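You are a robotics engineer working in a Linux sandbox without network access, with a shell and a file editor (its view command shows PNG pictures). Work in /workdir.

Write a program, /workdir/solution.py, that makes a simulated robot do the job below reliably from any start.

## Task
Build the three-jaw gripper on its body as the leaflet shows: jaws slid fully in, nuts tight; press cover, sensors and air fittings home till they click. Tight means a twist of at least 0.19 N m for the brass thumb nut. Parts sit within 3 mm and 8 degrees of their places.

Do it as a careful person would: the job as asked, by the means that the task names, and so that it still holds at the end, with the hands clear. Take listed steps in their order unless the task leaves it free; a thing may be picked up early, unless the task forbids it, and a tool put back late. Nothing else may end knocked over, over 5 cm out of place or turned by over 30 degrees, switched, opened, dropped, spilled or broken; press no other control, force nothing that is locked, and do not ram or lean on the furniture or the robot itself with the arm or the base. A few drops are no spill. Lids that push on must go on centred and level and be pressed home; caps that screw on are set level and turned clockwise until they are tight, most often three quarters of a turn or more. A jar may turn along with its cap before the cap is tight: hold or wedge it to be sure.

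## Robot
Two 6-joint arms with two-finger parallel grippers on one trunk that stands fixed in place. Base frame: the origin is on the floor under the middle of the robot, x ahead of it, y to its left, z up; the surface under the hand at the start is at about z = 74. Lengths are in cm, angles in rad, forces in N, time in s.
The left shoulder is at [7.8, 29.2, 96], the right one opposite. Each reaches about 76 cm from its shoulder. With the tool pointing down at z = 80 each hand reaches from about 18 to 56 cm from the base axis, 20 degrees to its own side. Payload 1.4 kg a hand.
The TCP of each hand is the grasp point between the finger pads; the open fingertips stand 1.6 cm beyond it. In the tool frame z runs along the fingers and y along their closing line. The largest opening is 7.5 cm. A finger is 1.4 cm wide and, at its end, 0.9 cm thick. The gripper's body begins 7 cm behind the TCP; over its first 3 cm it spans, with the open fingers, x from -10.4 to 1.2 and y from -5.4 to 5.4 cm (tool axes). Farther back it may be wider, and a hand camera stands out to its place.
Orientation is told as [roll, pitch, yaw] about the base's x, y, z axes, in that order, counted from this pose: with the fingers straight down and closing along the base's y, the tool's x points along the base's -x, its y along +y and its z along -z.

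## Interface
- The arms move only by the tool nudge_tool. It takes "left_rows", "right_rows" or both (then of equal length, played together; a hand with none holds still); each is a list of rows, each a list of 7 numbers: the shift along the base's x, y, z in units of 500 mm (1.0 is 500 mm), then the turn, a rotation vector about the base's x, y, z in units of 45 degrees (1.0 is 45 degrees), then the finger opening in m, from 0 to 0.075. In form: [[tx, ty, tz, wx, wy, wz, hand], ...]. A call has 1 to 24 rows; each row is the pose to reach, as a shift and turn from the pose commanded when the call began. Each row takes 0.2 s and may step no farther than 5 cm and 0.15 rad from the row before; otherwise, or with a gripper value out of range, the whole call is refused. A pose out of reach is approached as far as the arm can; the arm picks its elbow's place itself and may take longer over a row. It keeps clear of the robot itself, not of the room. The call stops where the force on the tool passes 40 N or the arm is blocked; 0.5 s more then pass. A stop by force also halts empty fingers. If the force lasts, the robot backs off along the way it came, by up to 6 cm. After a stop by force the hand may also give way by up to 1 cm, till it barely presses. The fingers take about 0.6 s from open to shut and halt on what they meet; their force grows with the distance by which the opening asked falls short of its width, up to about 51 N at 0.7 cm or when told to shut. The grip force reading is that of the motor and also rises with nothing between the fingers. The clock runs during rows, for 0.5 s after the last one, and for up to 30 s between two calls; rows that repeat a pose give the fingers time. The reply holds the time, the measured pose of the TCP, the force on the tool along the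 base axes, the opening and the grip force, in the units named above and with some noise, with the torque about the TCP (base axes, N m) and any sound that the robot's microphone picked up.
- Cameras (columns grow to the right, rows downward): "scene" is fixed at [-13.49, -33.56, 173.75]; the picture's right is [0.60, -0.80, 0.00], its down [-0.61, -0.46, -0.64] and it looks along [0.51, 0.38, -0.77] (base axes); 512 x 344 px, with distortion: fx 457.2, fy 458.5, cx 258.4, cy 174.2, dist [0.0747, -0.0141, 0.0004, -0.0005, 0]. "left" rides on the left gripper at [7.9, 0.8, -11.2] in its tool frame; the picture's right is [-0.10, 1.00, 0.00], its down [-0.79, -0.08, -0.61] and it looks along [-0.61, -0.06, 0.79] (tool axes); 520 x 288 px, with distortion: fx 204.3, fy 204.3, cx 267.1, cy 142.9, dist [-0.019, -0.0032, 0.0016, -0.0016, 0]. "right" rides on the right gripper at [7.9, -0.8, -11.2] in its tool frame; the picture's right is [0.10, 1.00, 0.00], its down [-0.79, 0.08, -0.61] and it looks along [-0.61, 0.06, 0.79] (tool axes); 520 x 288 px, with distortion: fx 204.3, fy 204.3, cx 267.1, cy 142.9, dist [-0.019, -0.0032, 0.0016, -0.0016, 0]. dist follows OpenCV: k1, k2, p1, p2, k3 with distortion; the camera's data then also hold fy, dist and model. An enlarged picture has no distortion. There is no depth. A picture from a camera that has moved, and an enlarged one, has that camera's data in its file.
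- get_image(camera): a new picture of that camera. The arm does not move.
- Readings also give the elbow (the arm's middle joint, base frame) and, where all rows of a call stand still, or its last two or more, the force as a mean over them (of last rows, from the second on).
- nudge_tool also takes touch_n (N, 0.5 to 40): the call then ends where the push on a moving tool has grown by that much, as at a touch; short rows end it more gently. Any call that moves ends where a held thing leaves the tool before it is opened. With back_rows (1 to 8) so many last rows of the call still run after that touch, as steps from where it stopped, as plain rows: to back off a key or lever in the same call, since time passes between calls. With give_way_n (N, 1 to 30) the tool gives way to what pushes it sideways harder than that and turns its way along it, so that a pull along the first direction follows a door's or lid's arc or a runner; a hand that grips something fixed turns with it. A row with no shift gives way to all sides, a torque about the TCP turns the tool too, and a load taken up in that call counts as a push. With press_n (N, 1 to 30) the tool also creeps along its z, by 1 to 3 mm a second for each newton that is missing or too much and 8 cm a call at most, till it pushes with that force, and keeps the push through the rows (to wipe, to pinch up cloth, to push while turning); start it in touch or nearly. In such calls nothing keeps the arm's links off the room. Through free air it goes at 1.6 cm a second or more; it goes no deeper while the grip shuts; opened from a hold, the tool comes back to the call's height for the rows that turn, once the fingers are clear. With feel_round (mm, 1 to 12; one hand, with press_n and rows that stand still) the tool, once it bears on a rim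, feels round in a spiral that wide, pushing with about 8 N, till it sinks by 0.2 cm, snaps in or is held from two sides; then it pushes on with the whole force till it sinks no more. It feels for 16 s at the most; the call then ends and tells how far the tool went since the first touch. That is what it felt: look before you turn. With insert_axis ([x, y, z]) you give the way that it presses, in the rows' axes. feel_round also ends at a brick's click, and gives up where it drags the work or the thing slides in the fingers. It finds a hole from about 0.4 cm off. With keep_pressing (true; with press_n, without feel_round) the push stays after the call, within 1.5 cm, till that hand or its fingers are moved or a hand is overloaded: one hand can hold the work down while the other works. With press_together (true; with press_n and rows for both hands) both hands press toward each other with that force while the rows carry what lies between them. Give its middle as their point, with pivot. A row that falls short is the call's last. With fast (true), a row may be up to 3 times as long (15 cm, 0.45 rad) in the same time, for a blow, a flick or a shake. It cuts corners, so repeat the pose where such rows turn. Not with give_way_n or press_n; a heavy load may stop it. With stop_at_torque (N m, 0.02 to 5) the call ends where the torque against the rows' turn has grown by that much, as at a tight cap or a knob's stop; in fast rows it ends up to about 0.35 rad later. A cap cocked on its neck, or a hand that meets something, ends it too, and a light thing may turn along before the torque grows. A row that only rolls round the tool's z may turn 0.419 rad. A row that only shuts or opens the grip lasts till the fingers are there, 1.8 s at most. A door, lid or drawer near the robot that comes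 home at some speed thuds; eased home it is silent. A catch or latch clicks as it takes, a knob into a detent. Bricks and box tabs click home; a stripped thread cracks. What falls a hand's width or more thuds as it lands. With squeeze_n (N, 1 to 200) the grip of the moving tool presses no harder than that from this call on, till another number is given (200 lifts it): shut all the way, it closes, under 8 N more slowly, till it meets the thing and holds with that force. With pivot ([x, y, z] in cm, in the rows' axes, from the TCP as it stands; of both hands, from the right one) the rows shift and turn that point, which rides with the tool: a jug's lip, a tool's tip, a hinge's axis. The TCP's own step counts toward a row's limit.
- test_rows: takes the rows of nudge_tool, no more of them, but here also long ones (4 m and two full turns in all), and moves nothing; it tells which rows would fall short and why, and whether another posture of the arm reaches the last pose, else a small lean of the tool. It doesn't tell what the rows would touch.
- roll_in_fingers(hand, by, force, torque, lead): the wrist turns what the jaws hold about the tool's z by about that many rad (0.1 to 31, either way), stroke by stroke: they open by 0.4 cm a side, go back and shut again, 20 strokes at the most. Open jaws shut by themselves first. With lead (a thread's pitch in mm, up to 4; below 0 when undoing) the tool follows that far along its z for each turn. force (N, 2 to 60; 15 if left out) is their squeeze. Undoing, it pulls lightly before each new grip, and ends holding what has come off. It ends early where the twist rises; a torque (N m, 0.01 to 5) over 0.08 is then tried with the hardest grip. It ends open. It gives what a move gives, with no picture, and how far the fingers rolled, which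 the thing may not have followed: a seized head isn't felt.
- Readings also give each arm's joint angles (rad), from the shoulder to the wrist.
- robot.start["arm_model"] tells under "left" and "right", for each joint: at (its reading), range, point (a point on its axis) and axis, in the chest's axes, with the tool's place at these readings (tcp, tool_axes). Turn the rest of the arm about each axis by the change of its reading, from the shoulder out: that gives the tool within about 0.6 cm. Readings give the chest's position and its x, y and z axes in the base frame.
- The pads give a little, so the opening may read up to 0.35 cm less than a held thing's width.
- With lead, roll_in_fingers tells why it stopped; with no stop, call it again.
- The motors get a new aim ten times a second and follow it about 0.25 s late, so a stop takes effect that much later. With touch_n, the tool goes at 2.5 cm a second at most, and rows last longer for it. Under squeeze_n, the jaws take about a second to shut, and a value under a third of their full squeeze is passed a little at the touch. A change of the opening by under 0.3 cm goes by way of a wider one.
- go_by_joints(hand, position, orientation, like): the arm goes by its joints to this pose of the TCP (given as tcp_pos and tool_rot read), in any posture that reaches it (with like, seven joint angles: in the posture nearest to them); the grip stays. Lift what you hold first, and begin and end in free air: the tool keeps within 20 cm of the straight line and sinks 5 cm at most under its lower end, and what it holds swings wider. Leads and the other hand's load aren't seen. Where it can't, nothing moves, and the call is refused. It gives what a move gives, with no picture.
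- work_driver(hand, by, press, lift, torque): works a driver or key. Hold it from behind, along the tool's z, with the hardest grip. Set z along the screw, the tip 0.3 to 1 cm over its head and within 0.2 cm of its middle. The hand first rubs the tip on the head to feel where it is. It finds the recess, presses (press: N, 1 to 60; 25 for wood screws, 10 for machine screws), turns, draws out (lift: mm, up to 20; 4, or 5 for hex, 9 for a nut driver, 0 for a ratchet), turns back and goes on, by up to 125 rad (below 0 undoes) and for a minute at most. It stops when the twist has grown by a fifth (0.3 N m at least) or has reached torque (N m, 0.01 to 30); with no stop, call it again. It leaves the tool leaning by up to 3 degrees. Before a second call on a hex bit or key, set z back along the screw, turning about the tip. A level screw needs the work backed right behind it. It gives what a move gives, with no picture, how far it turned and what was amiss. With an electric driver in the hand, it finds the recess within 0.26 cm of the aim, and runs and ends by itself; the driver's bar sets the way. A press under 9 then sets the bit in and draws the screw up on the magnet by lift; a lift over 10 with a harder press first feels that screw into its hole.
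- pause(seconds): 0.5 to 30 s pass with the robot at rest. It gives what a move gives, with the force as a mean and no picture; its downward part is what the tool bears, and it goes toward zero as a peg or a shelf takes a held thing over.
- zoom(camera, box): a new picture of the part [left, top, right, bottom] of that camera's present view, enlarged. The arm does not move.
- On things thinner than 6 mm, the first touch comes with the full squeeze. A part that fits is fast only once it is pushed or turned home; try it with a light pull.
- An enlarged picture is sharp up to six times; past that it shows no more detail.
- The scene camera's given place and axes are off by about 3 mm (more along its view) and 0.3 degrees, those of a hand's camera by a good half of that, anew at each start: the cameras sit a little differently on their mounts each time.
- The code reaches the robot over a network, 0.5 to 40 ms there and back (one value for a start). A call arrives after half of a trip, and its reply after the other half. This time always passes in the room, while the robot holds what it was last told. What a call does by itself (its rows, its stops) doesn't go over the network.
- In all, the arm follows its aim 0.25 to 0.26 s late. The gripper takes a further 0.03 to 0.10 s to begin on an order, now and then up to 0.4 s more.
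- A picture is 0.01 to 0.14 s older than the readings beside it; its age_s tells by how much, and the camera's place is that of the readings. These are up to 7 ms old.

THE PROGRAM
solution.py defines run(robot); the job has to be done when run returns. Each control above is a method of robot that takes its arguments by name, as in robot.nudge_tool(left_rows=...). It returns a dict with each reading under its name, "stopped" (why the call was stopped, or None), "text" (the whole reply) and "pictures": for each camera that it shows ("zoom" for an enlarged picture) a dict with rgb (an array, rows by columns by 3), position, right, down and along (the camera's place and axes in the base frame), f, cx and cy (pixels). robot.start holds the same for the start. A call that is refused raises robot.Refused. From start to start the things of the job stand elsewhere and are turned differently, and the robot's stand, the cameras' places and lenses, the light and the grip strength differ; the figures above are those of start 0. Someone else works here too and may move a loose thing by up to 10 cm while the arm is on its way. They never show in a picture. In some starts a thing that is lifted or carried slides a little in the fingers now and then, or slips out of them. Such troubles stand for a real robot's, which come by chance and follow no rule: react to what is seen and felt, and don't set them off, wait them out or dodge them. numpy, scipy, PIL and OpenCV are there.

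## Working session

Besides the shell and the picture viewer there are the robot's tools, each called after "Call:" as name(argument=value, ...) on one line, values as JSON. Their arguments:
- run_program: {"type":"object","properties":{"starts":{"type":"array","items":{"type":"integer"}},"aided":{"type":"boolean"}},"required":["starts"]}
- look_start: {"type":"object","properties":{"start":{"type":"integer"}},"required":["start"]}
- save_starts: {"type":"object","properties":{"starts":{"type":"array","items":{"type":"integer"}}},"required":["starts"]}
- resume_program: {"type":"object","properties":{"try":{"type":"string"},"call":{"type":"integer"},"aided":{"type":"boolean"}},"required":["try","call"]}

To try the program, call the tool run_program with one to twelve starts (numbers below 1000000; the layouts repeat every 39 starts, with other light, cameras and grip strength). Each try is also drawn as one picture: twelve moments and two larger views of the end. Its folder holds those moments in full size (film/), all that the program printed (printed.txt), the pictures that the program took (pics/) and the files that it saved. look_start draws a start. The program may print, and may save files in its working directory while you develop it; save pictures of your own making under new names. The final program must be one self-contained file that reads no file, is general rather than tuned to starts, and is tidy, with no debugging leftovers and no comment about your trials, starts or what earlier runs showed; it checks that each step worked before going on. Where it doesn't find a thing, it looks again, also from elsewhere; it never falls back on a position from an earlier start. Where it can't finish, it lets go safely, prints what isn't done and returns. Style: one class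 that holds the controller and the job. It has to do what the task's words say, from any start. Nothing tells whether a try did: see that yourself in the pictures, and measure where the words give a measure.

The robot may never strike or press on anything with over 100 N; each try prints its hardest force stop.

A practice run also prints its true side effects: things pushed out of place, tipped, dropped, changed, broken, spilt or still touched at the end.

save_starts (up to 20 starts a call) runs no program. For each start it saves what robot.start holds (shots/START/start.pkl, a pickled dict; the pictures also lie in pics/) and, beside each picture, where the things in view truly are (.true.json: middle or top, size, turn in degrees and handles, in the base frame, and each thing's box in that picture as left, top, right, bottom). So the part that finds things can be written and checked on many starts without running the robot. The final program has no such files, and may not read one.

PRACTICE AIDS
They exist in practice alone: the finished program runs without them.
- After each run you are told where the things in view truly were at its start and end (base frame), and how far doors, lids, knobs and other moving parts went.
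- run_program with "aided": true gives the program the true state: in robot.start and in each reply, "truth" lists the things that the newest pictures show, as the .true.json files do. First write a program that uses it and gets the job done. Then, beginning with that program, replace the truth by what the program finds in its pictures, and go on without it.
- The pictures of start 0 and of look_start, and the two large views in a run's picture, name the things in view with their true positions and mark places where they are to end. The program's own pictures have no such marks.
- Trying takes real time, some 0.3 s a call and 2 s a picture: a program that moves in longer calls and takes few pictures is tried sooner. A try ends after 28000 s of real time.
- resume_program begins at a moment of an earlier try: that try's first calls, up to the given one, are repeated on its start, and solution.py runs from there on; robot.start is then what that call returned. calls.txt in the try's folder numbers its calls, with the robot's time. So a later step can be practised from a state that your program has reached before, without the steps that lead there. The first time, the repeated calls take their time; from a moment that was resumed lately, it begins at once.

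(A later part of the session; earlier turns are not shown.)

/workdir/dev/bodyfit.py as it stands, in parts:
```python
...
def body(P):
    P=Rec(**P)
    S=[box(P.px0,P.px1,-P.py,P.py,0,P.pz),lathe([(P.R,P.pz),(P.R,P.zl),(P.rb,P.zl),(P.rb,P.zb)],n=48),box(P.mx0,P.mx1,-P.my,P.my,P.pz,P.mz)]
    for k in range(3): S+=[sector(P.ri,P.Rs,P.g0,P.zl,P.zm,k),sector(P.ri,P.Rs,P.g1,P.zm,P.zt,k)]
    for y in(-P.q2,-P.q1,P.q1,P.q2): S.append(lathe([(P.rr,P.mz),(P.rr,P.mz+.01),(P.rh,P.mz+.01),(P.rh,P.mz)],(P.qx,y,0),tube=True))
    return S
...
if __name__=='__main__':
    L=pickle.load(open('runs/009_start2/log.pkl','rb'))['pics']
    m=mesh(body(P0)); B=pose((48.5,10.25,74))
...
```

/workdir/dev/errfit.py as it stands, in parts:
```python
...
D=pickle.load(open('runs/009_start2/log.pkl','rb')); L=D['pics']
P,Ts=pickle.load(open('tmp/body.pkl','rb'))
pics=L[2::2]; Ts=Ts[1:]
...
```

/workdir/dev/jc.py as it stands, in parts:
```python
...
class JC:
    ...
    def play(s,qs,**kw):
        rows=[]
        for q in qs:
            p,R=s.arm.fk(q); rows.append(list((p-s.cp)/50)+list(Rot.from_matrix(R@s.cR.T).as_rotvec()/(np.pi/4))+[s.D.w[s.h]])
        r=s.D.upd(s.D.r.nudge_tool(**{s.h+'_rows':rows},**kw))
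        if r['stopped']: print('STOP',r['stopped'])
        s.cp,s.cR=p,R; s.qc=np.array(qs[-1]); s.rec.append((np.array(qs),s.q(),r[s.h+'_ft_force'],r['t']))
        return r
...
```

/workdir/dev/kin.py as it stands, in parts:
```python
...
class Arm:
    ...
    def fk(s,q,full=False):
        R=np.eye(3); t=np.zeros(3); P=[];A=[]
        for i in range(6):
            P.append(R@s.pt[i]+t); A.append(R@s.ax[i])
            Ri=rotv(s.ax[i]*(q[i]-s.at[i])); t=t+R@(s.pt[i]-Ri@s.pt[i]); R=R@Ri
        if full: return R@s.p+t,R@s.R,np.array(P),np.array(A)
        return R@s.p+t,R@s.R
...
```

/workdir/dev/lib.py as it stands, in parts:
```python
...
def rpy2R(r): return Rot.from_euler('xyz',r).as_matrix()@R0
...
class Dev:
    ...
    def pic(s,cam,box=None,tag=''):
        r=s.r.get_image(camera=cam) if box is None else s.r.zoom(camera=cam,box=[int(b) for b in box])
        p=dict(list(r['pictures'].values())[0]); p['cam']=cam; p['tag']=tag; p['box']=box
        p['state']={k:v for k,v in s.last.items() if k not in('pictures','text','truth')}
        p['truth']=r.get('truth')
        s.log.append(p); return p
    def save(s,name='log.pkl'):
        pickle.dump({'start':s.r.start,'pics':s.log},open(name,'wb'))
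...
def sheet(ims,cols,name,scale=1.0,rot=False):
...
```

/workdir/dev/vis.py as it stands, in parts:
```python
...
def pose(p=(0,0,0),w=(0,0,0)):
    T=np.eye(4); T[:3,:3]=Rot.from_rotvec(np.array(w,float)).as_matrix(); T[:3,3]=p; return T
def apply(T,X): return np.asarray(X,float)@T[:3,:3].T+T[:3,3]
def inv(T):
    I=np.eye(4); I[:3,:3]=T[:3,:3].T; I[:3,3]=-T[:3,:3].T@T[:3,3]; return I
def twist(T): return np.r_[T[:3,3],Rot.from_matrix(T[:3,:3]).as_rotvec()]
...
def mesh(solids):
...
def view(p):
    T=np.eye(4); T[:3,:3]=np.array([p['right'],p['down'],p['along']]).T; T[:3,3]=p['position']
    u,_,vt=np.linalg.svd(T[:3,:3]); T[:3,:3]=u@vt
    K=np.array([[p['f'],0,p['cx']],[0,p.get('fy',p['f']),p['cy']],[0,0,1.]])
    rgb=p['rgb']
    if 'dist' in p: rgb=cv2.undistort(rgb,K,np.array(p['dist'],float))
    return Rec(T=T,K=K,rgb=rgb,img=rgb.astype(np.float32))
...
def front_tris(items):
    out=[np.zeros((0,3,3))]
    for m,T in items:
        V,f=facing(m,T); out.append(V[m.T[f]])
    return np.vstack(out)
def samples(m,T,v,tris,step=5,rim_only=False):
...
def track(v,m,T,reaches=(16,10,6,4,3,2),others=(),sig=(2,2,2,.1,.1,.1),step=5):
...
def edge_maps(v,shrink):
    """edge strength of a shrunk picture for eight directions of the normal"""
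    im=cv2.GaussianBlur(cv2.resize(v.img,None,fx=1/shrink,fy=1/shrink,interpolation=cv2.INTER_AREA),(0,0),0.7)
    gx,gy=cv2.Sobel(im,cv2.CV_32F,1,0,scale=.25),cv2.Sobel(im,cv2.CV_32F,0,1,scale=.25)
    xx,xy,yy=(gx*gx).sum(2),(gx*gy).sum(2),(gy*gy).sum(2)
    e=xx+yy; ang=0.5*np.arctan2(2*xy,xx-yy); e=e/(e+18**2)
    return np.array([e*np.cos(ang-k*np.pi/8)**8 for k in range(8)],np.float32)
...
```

View /workdir/tmp/m1.png

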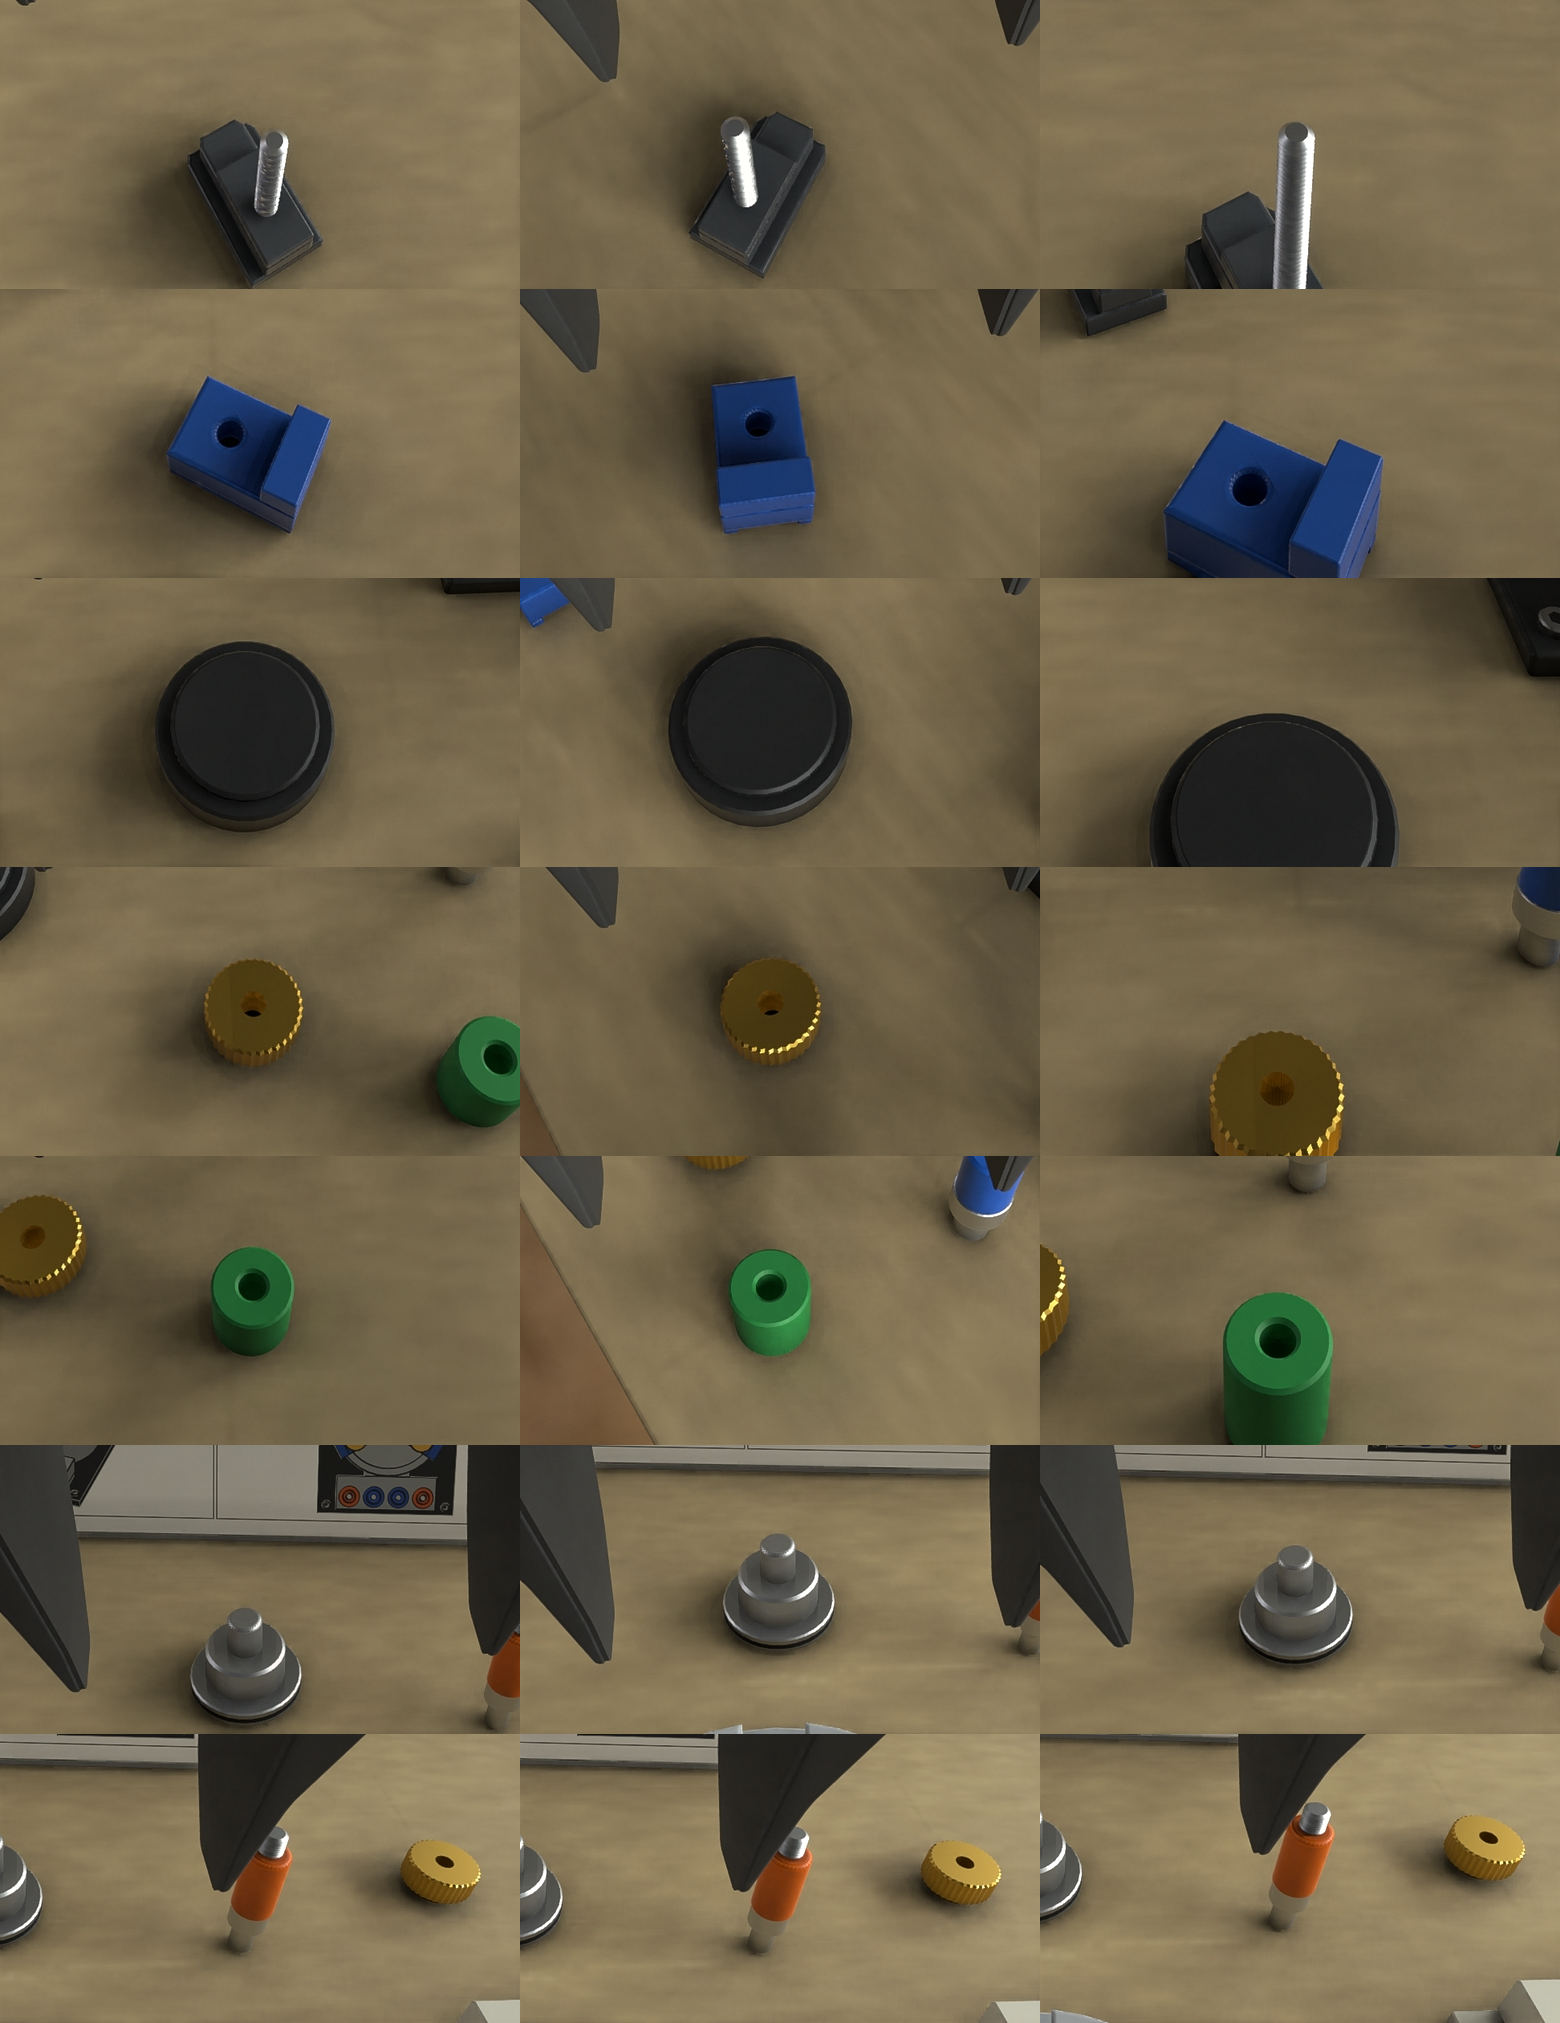

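View /workdir/tmp/m.png

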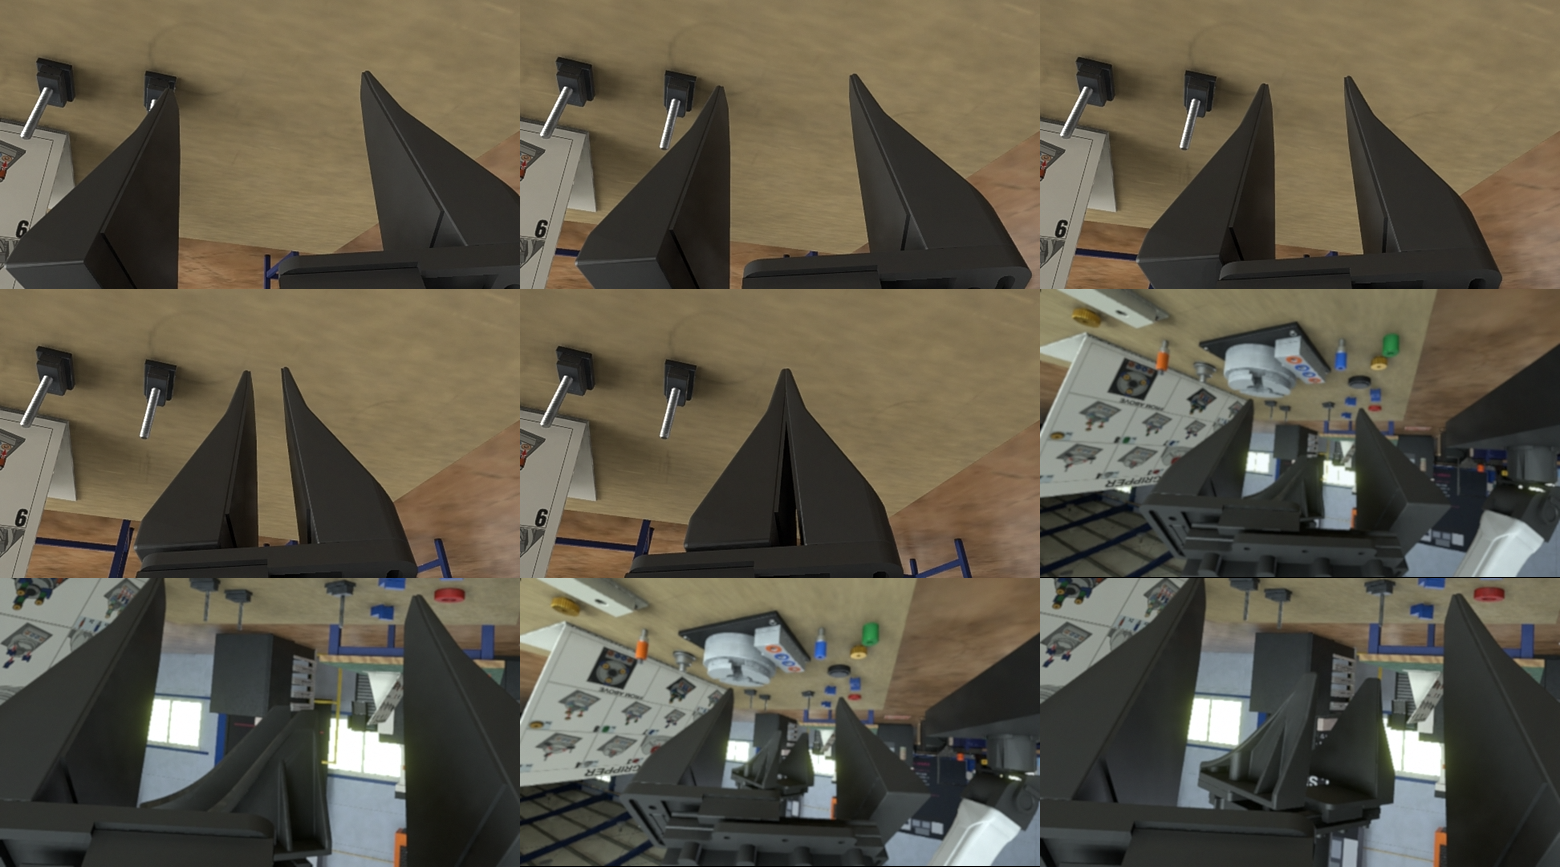

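```bash
cd /workdir; cat > dev/bodies.py <<'E'
from bodyfit import *
P,Ts=pickle.load(open('tmp/body.pkl','rb')); m=mesh(body(P))
L=pickle.load(open('runs/009_start2/log.pkl','rb'))['pics']
print('scene pose',twist(view(L[0]).T@Ts[0]))
out={};ims=[]
for n in range(39):
    st=pickle.load(open(f'shots/{n}/start.pkl','rb')); v=view(st['pictures']['scene']); C=inv(v.T)
    maps=edge_maps(v,1); best=[]
    for yaw in np.radians(np.arange(-40,41,8)):
        s=samples(m,C@pose((45,0,74),(0,0,yaw)),v,front_tris([(m,C@pose((45,0,74),(0,0,yaw)))]),2)
        if len(s.e)<20: continue
        k=np.round(np.arctan2(s.n[:,1],s.n[:,0])/(np.pi/8)).astype(int)%8
        g=np.stack(np.meshgrid(np.arange(30,62,.3),np.arange(-18,18,.3),[74]),-1).reshape(-1,3)
        uv=np.round(pix(v.K,apply(C,g[:,None]+apply(pose(w=(0,0,yaw)),s.X)[None]))).astype(int)
        sc=maps[k[None],uv[...,1].clip(0,343),uv[...,0].clip(0,511)].mean(1); i=sc.argmax(); best.append((sc[i],g[i],yaw))
    sc,g,yaw=max(best,key=lambda b:b[0]); B=pose(g,(0,0,yaw))
    T,q,_=track(v,m,C@B,(3,2,2,2),sig=(1,1,.01,.001,.001,.1),step=2)
    t=twist(v.T@T); out[n]=t
    print(n,round(sc,2),round(q,2),t[:2].round(1),round(np.degrees(t[5])),'L %.1f R %.1f'%(np.hypot(t[0]-6,t[1]-30),np.hypot(t[0]-6,t[1]+30)))
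    # top-down view in the body frame
    X,Y=np.meshgrid(np.arange(45,-25,-.35),np.arange(35,-35,-.35),indexing='ij')
    uv=pix(v.K,apply(T,np.stack([X,Y,0*X],-1))).astype(np.float32)
    im=cv2.remap(v.rgb,uv[...,0],uv[...,1],cv2.INTER_LINEAR); cv2.putText(im,str(n),(2,14),0,.5,(255,255,0)); ims.append(im)
pickle.dump(out,open('tmp/bodies.pkl','wb')); sheet(ims,8,'tmp/m.png')
E
cd /workdir && PYTHONPATH=dev python3 dev/bodies.py | paste - - -
```

```text
Traceback (most recent call last):
  File "/workdir/dev/bodies.py", line 1, in <module>
    from bodyfit import *
  File "/workdir/dev/bodyfit.py", line 2, in <module>
    from lib import *; from vis import *
    ^^^^^^^^^^^^^^^^^
  File "/workdir/dev/lib.py", line 1, in <module>
    import numpy as np, cv2, pickle, time
ModuleNotFoundError: No module named 'cv2'
```

View /workdir/tmp/m.png

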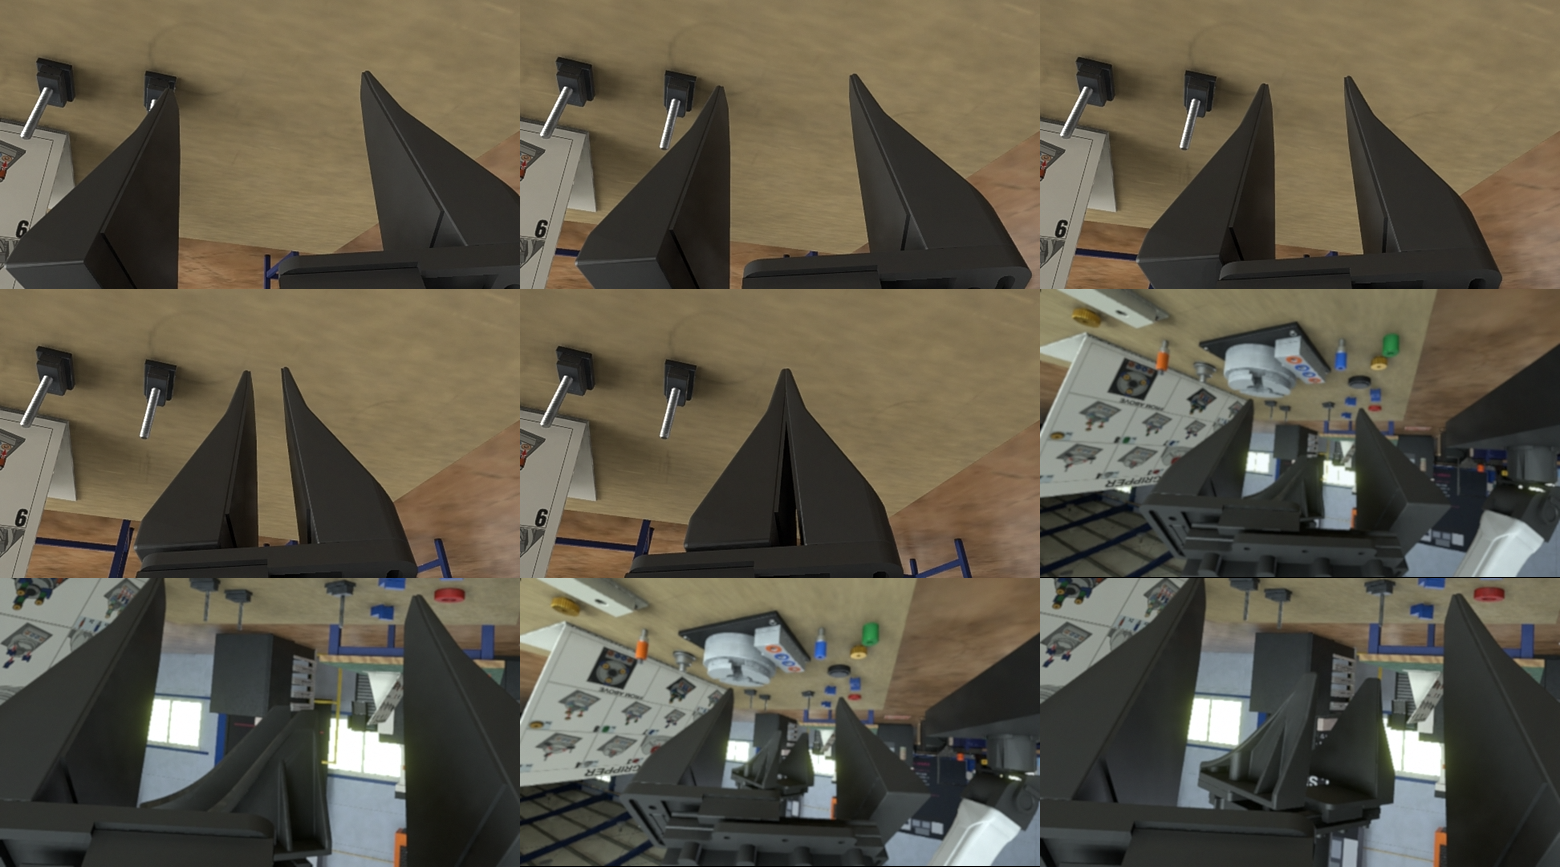

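```bash
cd /workdir && python3 dev/bodies.py | paste - - -
```

```text
scene pose [48.925 10.059 73.828  0.006 -0.005 -0.001]	0 0.64 0.79 [49.5  5.4] -1 L 49.9 R 56.1	1 0.59 0.8 [44.5  9.2] 0 L 43.8 R 54.9
2 0.56 0.74 [48.9 10.1] 0 L 47.3 R 58.7	3 0.61 0.82 [48.7 15.2] 0 L 45.2 R 62.1	4 0.46 0.7 [38.2  9.8] 0 L 38.0 R 51.2
5 0.73 0.9 [49.   0.2] 0 L 52.3 R 52.6	6 0.64 0.83 [49.1  5.4] 0 L 49.6 R 55.7	7 0.49 0.86 [39.4 10.9] 0 L 38.5 R 52.7
8 0.52 0.84 [44.1 -5.5] 0 L 52.1 R 45.3	9 0.55 0.83 [43.9 10.6] 1 L 42.6 R 55.5	10 0.62 0.78 [54.2 -5.4] 0 L 59.8 R 54.1
11 0.58 0.8 [44.7  5. ] 0 L 46.0 R 52.1	12 0.72 0.92 [44.2  0.8] 0 L 48.1 R 49.1	13 0.62 0.78 [54.8  0.5] 0 L 57.0 R 57.5
14 0.49 0.66 [49.2 -0.6] 0 L 53.0 R 52.2	15 0.53 0.74 [43.7 10.1] 0 L 42.6 R 55.1	16 0.28 0.44 [35.2 -0.6] 25 L 42.3 R 41.4
17 0.54 0.77 [39.2 -1.1] 1 L 45.5 R 44.0	18 0.52 0.77 [49.  -3.5] 0 L 54.6 R 50.5	19 0.25 0.39 [46.  10.1] 2 L 44.7 R 56.6
20 0.76 0.92 [49.2 10.1] 0 L 47.5 R 58.9	21 0.52 0.83 [ 39.2 -12.5] 0 L 53.9 R 37.5	22 0.57 0.78 [40.5  5.1] 0 L 42.5 R 49.2
23 0.44 0.66 [44.1  4.4] 0 L 45.9 R 51.3	24 0.74 0.89 [39.8 -4.9] 0 L 48.6 R 42.1	25 0.46 0.58 [49.3 -5.2] 0 L 55.8 R 49.9
26 0.65 0.81 [54.6 -9.4] 0 L 62.6 R 52.8	27 0.64 0.82 [39.2 -4.8] 0 L 48.1 R 41.7	28 0.65 0.79 [45.  10.4] 0 L 43.6 R 56.1
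29 0.65 0.81 [39.2 -4.5] 0 L 47.9 R 41.8	30 0.66 0.78 [ 39.6 -10.2] 0 L 52.4 R 39.0	31 0.56 0.74 [43.9  4.3] 0 L 45.8 R 51.1
32 0.6 0.83 [44.2 -0.1] 0 L 48.7 R 48.5	33 0.58 0.76 [44.  -0.4] 0 L 48.6 R 48.2	34 0.53 0.79 [43.9 -9.9] 0 L 55.0 R 42.9
35 0.48 0.7 [38.8  4.7] 0 L 41.4 R 47.7	36 0.66 0.8 [54.4 -9.8] 0 L 62.7 R 52.5	37 0.63 0.85 [44.2 10.6] 0 L 42.8 R 55.7
38 0.6 0.79 [44.3 -5.4] 0 L 52.2 R 45.5		
```

View /workdir/tmp/m.png

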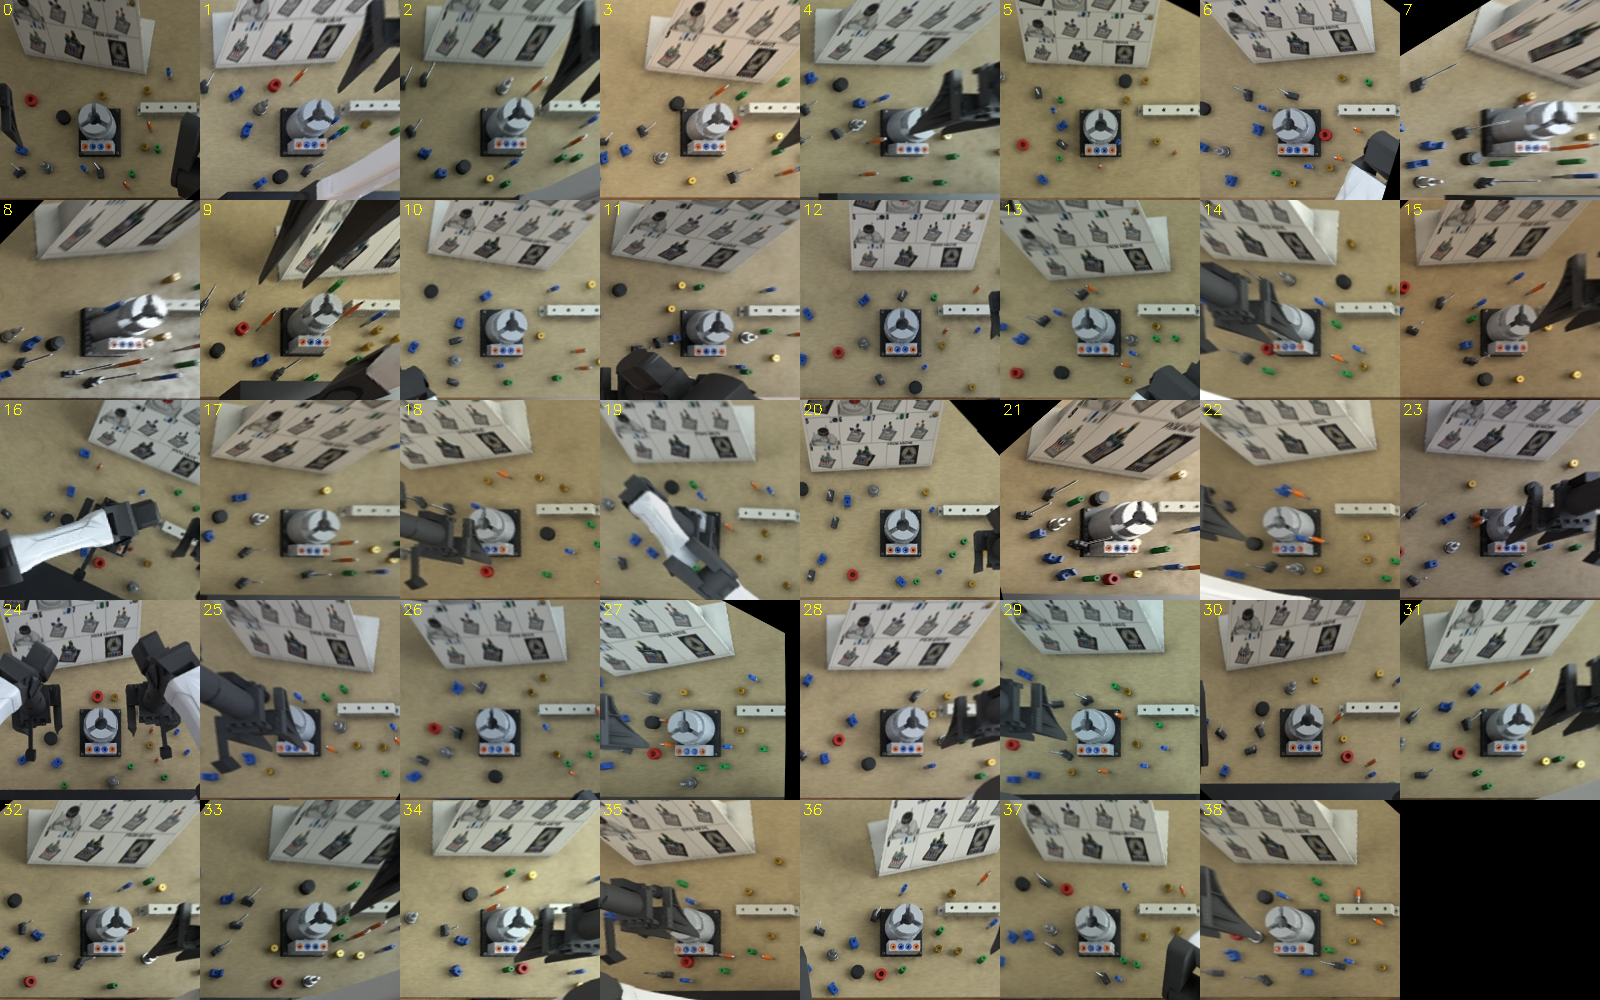

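```bash
cd /workdir; cat > solution.py <<'E'
import sys; sys.path.insert(0,'/workdir/dev')
from jc import *
def run(robot):
    D=Dev(robot)
    for h in('left','right'):
        J=JC(D,h); rng=np.random.default_rng(0); q0=J.qc.copy(); rec=[]
        if h=='left':
          for i in range(16):
            q=q0+rng.uniform(-1,1,6)*.03; r=J.play([(q+J.qc)/2,q,q,q,q]); rec.append((q,J.q(),r[h+'_mean force'],r[h+'_ft_force'],r[h+'_ft_torque']))
          pickle.dump(rec,open('rec.pkl','wb'))
        for w in(.075,.04,.012,0):
            D.w[h]=w; J.play([J.qc]*3)
            D.pic(h,[174,70,347,166],'f')
            if w==.075: D.pic(h,None,'w'); D.pic(h,[100,90,430,272],'f')
            if w==0: D.pic(h,None,'w')
        D.w[h]=.075; J.play([J.qc]*3)
    D.save()
E
```

```text
(no output)
```

Call:
run_program(starts=[5,12])

```text
start 5: the program ran to its end; ended at 38 s after 40 calls; force stops 0; side effects: none; picture: runs/013_start5/film.png
truly, at the start (base frame, cm): red buffer ring middle [43.5, 26.8, 74.6], turned 113.0 degrees; steel piston middle [67.2, 35.2, 75.7], turned 107.0 degrees; dark steel jaw middle [43.6, 13.3, 76.9], turned -126.0 degrees; blue stepped block middle [31.4, 19.9, 75.1], turned 44.0 degrees; green grip sleeve middle [58.9, 13.7, 75.1], turned 142.0 degrees; dark steel jaw middle [52.7, 39.9, 76.9], turned -67.0 degrees; blue stepped block middle [44.2, 39.6, 75.1], turned -168.0 degrees; green grip sleeve middle [38.8, 14.1, 75.1], turned -180.0 degrees; dark steel jaw middle [61.5, 21.4, 76.9], turned -171.0 degrees; blue stepped block middle [50.0, 13.2, 75.1], turned -56.0 degrees; green grip sleeve middle [35.8, -38.0, 75.1], turned 93.0 degrees; black round cover middle [65.4, -8.7, 74.7], turned -109.0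 degrees; brass thumb nut middle [44.4, -19.5, 74.7], turned -112.0 degrees; brass thumb nut middle [58.8, -9.1, 74.7], turned -150.0 degrees; brass thumb nut middle [65.4, -15.7, 74.7], turned -168.0 degrees; orange sensor middle [35.6, 0.2, 76.7], turned 118.0 degrees
truly, at the end (base frame, cm): red buffer ring middle [43.5, 26.8, 74.6], turned 113.0 degrees; steel piston middle [67.2, 35.2, 75.7], turned 107.0 degrees; dark steel jaw middle [43.6, 13.3, 76.9], turned -126.0 degrees; blue stepped block middle [31.4, 19.9, 75.1], turned 44.0 degrees; green grip sleeve middle [58.9, 13.7, 75.1], turned 142.0 degrees; dark steel jaw middle [52.7, 39.9, 76.9], turned -67.0 degrees; blue stepped block middle [44.2, 39.6, 75.1], turned -168.0 degrees; green grip sleeve middle [38.8, 14.1, 75.1], turned -180.0 degrees; dark steel jaw middle [61.5, 21.4, 76.9], turned -171.0 degrees; blue stepped block middle [50.0, 13.2, 75.1], turned -56.0 degrees; green grip sleeve middle [35.8, -38.0, 75.1], turned 93.0 degrees; black round cover middle [65.4, -8.7, 74.7], turned -109.0 degrees; brass thumb nut middle [44.4, -19.5, 74.7], turned -112.0 degrees; brass thumb nut middle [58.8, -9.1, 74.7], turned -150.0 degrees; brass thumb nut middle [65.4, -15.7, 74.7], turned -168.0 degrees; orange sensor middle [35.6, 0.2, 76.7], turned 118.0 degrees

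start 12: the program ran to its end; ended at 38 s after 40 calls; force stops 0; side effects: none; picture: runs/013_start12/film.png
truly, at the start (base frame, cm): red buffer ring middle [35.5, 21.6, 74.6], turned 115.0 degrees; steel piston middle [38.9, 12.9, 75.7], turned 12.0 degrees; dark steel jaw middle [26.2, 7.2, 76.9], turned -152.0 degrees; blue stepped block middle [48.8, 32.1, 75.1], turned 33.0 degrees; green grip sleeve middle [42.3, -34.7, 75.1], turned 52.0 degrees; dark steel jaw middle [35.0, 47.5, 76.9], turned -175.0 degrees; blue stepped block middle [53.6, 12.6, 75.1], turned -51.0 degrees; green grip sleeve middle [63.9, -35.9, 75.1], turned 7.0 degrees; dark steel jaw middle [55.4, -0.7, 76.9], turned 147.0 degrees; blue stepped block middle [33.1, 34.1, 75.1], turned -12.0 degrees; green grip sleeve middle [54.5, -11.6, 75.1], turned -166.0 degrees; black round cover middle [23.5, -5.1, 74.7], turned 3.0 degrees; brass thumb nut middle [29.7, -36.6, 74.7], turned 12.0 degrees; brass thumb nut middle [38.0, -14.5, 74.7], turned 146.0 degrees; brass thumb nut middle [23.5, -24.8, 74.7], turned -152.0 degrees; orange sensor middle [42.4, -15.0, 76.7], turned -63.0 degrees
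truly, at the end (base frame, cm): red buffer ring middle [35.5, 21.6, 74.6], turned 115.0 degrees; steel piston middle [38.9, 12.9, 75.7], turned 12.0 degrees; dark steel jaw middle [26.2, 7.2, 76.9], turned -152.0 degrees; blue stepped block middle [48.8, 32.1, 75.1], turned 33.0 degrees; green grip sleeve middle [42.3, -34.7, 75.1], turned 52.0 degrees; dark steel jaw middle [35.0, 47.5, 76.9], turned -175.0 degrees; blue stepped block middle [53.6, 12.6, 75.1], turned -51.0 degrees; green grip sleeve middle [63.9, -35.9, 75.1], turned 7.0 degrees; dark steel jaw middle [55.4, -0.7, 76.9], turned 147.0 degrees; blue stepped block middle [33.1, 34.1, 75.1], turned -12.0 degrees; green grip sleeve middle [54.5, -11.6, 75.1], turned -166.0 degrees; black round cover middle [23.5, -5.1, 74.7], turned 3.0 degrees; brass thumb nut middle [29.7, -36.6, 74.7], turned 12.0 degrees; brass thumb nut middle [38.0, -14.5, 74.7], turned 146.0 degrees; brass thumb nut middle [23.5, -24.8, 74.7], turned -152.0 degrees; orange sensor middle [42.4, -15.0, 76.7], turned -63.0 degrees
```

```bash
cd /workdir; cat > dev/t1.py <<'E'
from jc import *
from vis import *
for st in('5','12'):
    D=pickle.load(open(f'runs/013_start{st}/log.pkl','rb')); rec=pickle.load(open(f'runs/013_start{st}/rec.pkl','rb')); arm=Arm(D['start'],'left')
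    E=[];T=[]
    for qc,q,fm,f,t in rec:
        p,R,P,A=arm.fk(q,True); J=np.vstack([np.cross(A,p-P).T/100,A.T]); T.append(J.T@np.r_[fm,t]); E.append(qc-q)
    E=np.array(E);T=np.array(T)
    for j in range(6):
        c=np.polyfit(E[:,j],T[:,j],1); print(j,c.round(2),'res',np.std(T[:,j]-np.polyval(c,E[:,j])).round(3),'E',E[:,j].min().round(4),E[:,j].max().round(4),end=' | ')
        if j%2: print()
L=D['pics']
print(L[0]['f'],L[0]['cx'],L[0]['cy'],[L[0].get(k) for k in ('fy','dist')],L[1]['f'],L[1]['dist'])
g=lambda i:(255*(L[i]['rgb']/255.)**.6).astype(np.uint8)
sheet([g(i) for i in (0,2,5,1)],2,'tmp/m.png',1.5)
E
python3 dev/t1.py
```

```text
0 [-34.51  -0.05] res 0.121 E -0.0099 0.01 | 1 [-21.93   0.04] res 0.42 E -0.0139 0.0095 | 
2 [-93.8   0. ] res 0.487 E -0.0112 0.0114 | 3 [-22.17  -0.01] res 0.497 E -0.0119 0.0113 | 
4 [3.72 0.05] res 0.125 E -0.0108 0.008 | 5 [-6.62 -0.02] res 0.071 E -0.0095 0.009 | 
0 [-32.48   0.04] res 0.114 E -0.0048 0.0079 | 1 [-10.5   0.1] res 0.377 E -0.0175 0.0152 | 
2 [-85.55   0.05] res 0.537 E -0.0142 0.0103 | 3 [-27.33   0.04] res 0.568 E -0.0118 0.0104 | 
4 [-1.27  0.03] res 0.101 E -0.0067 0.0091 | 5 [-5.16 -0.01] res 0.042 E -0.01 0.0111 | 
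609.6 279.3 219.6 [None, None] 204.3 [-0.019  -0.0032  0.0016 -0.0016  0.    ]
```

View /workdir/tmp/m.png

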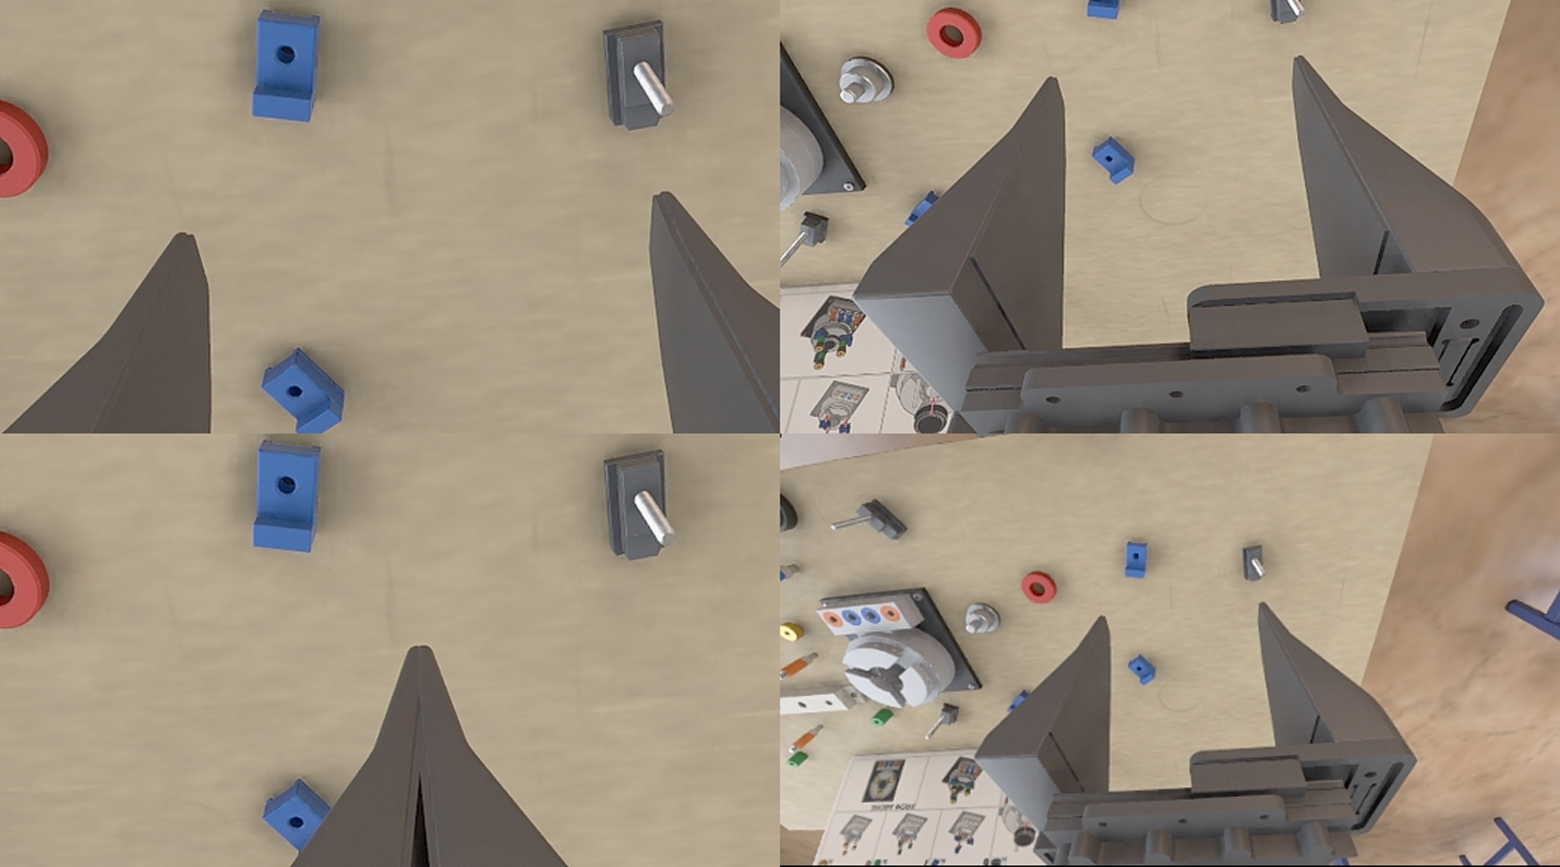

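```bash
cd /workdir; cat > dev/t1.py <<'E'
from jc import *
from vis import *
D=pickle.load(open(f'runs/013_start12/log.pkl','rb')); L=D['pics']
def tool(p):
    h=p['cam']; T=np.eye(4); T[:3,:3]=rpy2R(p['state'][h+'_tool_rot']); T[:3,3]=p['state'][h+'_tcp_pos']; return T
def hit(p,uv,y):
    v=view(p); M=inv(tool(p))@v.T; d=M[:3,:3]@np.linalg.solve(v.K,np.r_[uv,1]); return M[:3,3]+d*(y-M[1,3])/d[1]
print(inv(tool(L[2]))@view(L[2]).T, L[2]['state']['left_width'])
for y,pts in((-3.75,[(1056,78),(1064,105),(1066,150),(1063,345),(1045,110),(951,291)]),(3.75,[(1297,58),(1294,85),(1298,130),(1321,277),(1415,272)])):
    for u in pts: print(u,hit(L[2],((u[0]-780+.5)/1.5-.5,(u[1]+.5)/1.5-.5),y).round(2))
for y,pts in((-3.75,[(191,236),(196,250),(209,287),(211,370),(186,236),(100,425)]),(3.75,[(657,196),(651,232),(655,305),(668,430),(662,195),(779,420)])):
    for u in pts: print(u,hit(L[0],((u[0]+.5)/1.5-.5,(u[1]+.5)/1.5-.5),y).round(2))
# mounts over all starts
for h in('left','right'):
    Ms=[];acc=[]
    for n in range(39):
        st=pickle.load(open(f'shots/{n}/start.pkl','rb')); p=dict(st['pictures'][h]); p['cam']=h; p['state']=st
        Ms.append(np.r_[twist(inv(tool(p))@view(p).T),p['f'],p['cx'],p['cy']]); acc.append(view(p).img)
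    print(h,np.mean(Ms,0),np.std(Ms,0)); 
    if h=='left': A=[np.mean(acc,0)]
    else: A.append(np.mean(acc,0))
sheet([(255*(a/255)**.6).astype(np.uint8) for a in A],2,'tmp/m.png',1.5)
E
python3 dev/t1.py
```

```text
[[ -0.0988  -0.7869  -0.6091   8.0474]
 [  0.9951  -0.077   -0.062    0.662 ]
 [  0.0019  -0.6123   0.7906 -11.2354]
 [  0.       0.       0.       1.    ]] 7.5
(1056, 78) [ 0.68 -3.75  1.26]
(1064, 105) [-0.35 -3.75  1.27]
(1066, 150) [-1.4  -3.75  0.25]
(1063, 345) [-4.65 -3.75 -4.46]
(1045, 110) [ 0.63 -3.75 -0.37]
(951, 291) [ 1.43 -3.75 -6.67]
(1297, 58) [0.4  3.75 1.7 ]
(1294, 85) [-0.69  3.75  1.85]
(1298, 130) [-1.82  3.75  0.88]
(1321, 277) [-4.17  3.75 -3.05]
(1415, 272) [ 1.48  3.75 -6.84]
(191, 236) [ 0.7  -3.75  1.2 ]
(196, 250) [ 0.41 -3.75  1.24]
(209, 287) [-0.4  -3.75  1.34]
(211, 370) [-1.34 -3.75  0.3 ]
(186, 236) [ 0.84 -3.75  0.98]
(100, 425) [ 1.11 -3.75 -3.56]
(657, 196) [0.33 3.75 1.84]
(651, 232) [-0.51  3.75  2.09]
(655, 305) [-1.59  3.75  1.45]
(668, 430) [-3.09  3.75 -0.07]
(662, 195) [0.53 3.75 1.51]
(779, 420) [ 1.09  3.75 -4.22]
left [  7.924    0.7685 -11.2477  -0.4961  -0.5475   1.6014 204.3    267.1    142.9   ] [0.0882 0.1139 0.0198 0.0012 0.0012 0.0008 0.     0.     0.    ]
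right [  7.8793  -0.7613 -11.256   -0.5332  -0.4838   1.4154 204.3    267.1    142.9   ] [0.0625 0.0781 0.0157 0.0011 0.0012 0.0009 0.     0.     0.    ]
```

View /workdir/tmp/m.png

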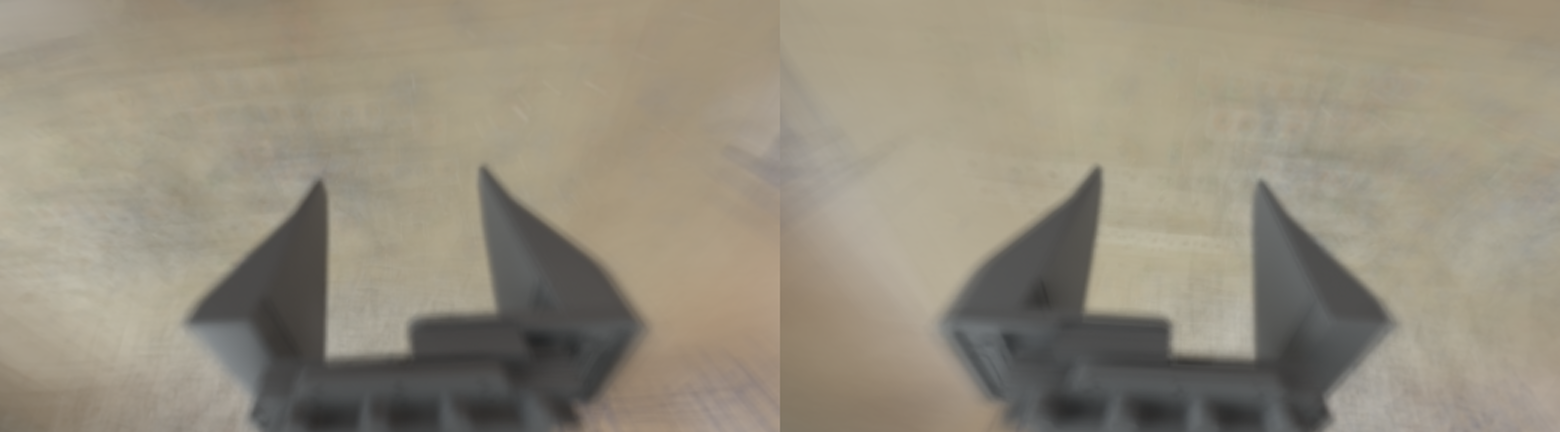

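```bash
cd /workdir; cat > dev/t1.py <<'E'
from jc import *
L=pickle.load(open(f'runs/008_start2/log.pkl','rb'))['pics']
def c(i,x,y,w=190,h=190,r=False):
    im=L[i]['rgb'][::-1,::-1] if r else L[i]['rgb']
    im=im[max(0,y-h//2):y+h//2,max(0,x-w//2):x+w//2]; return (255*(im/255.)**.6).astype(np.uint8)
sheet([c(2,265,185),c(15,255,195,r=1),c(17,240,190,r=1),c(19,230,195,r=1),c(3,255,180),c(21,250,175,r=1),c(23,245,165,r=1),c(25,235,195,r=1),c(4,150,90),c(7,255,175),c(1,255,185),c(49,255,160,r=1)],4,'tmp/m.png',2)
print([(t['name'] if 'name' in t else t) for t in L[0]['truth'][:3]], L[0]['truth'][2])
E
python3 dev/t1.py
```

```text
['red buffer ring', 'steel piston', 'dark steel jaw'] {'name': 'dark steel jaw', 'centre': [64.1, 44.7, 76.9], 'size': [3.8, 2.2, 5.9], 'yaw': -179.0, 'tilt': 0, 'foot_top_z': [74.0, 79.9]}
```

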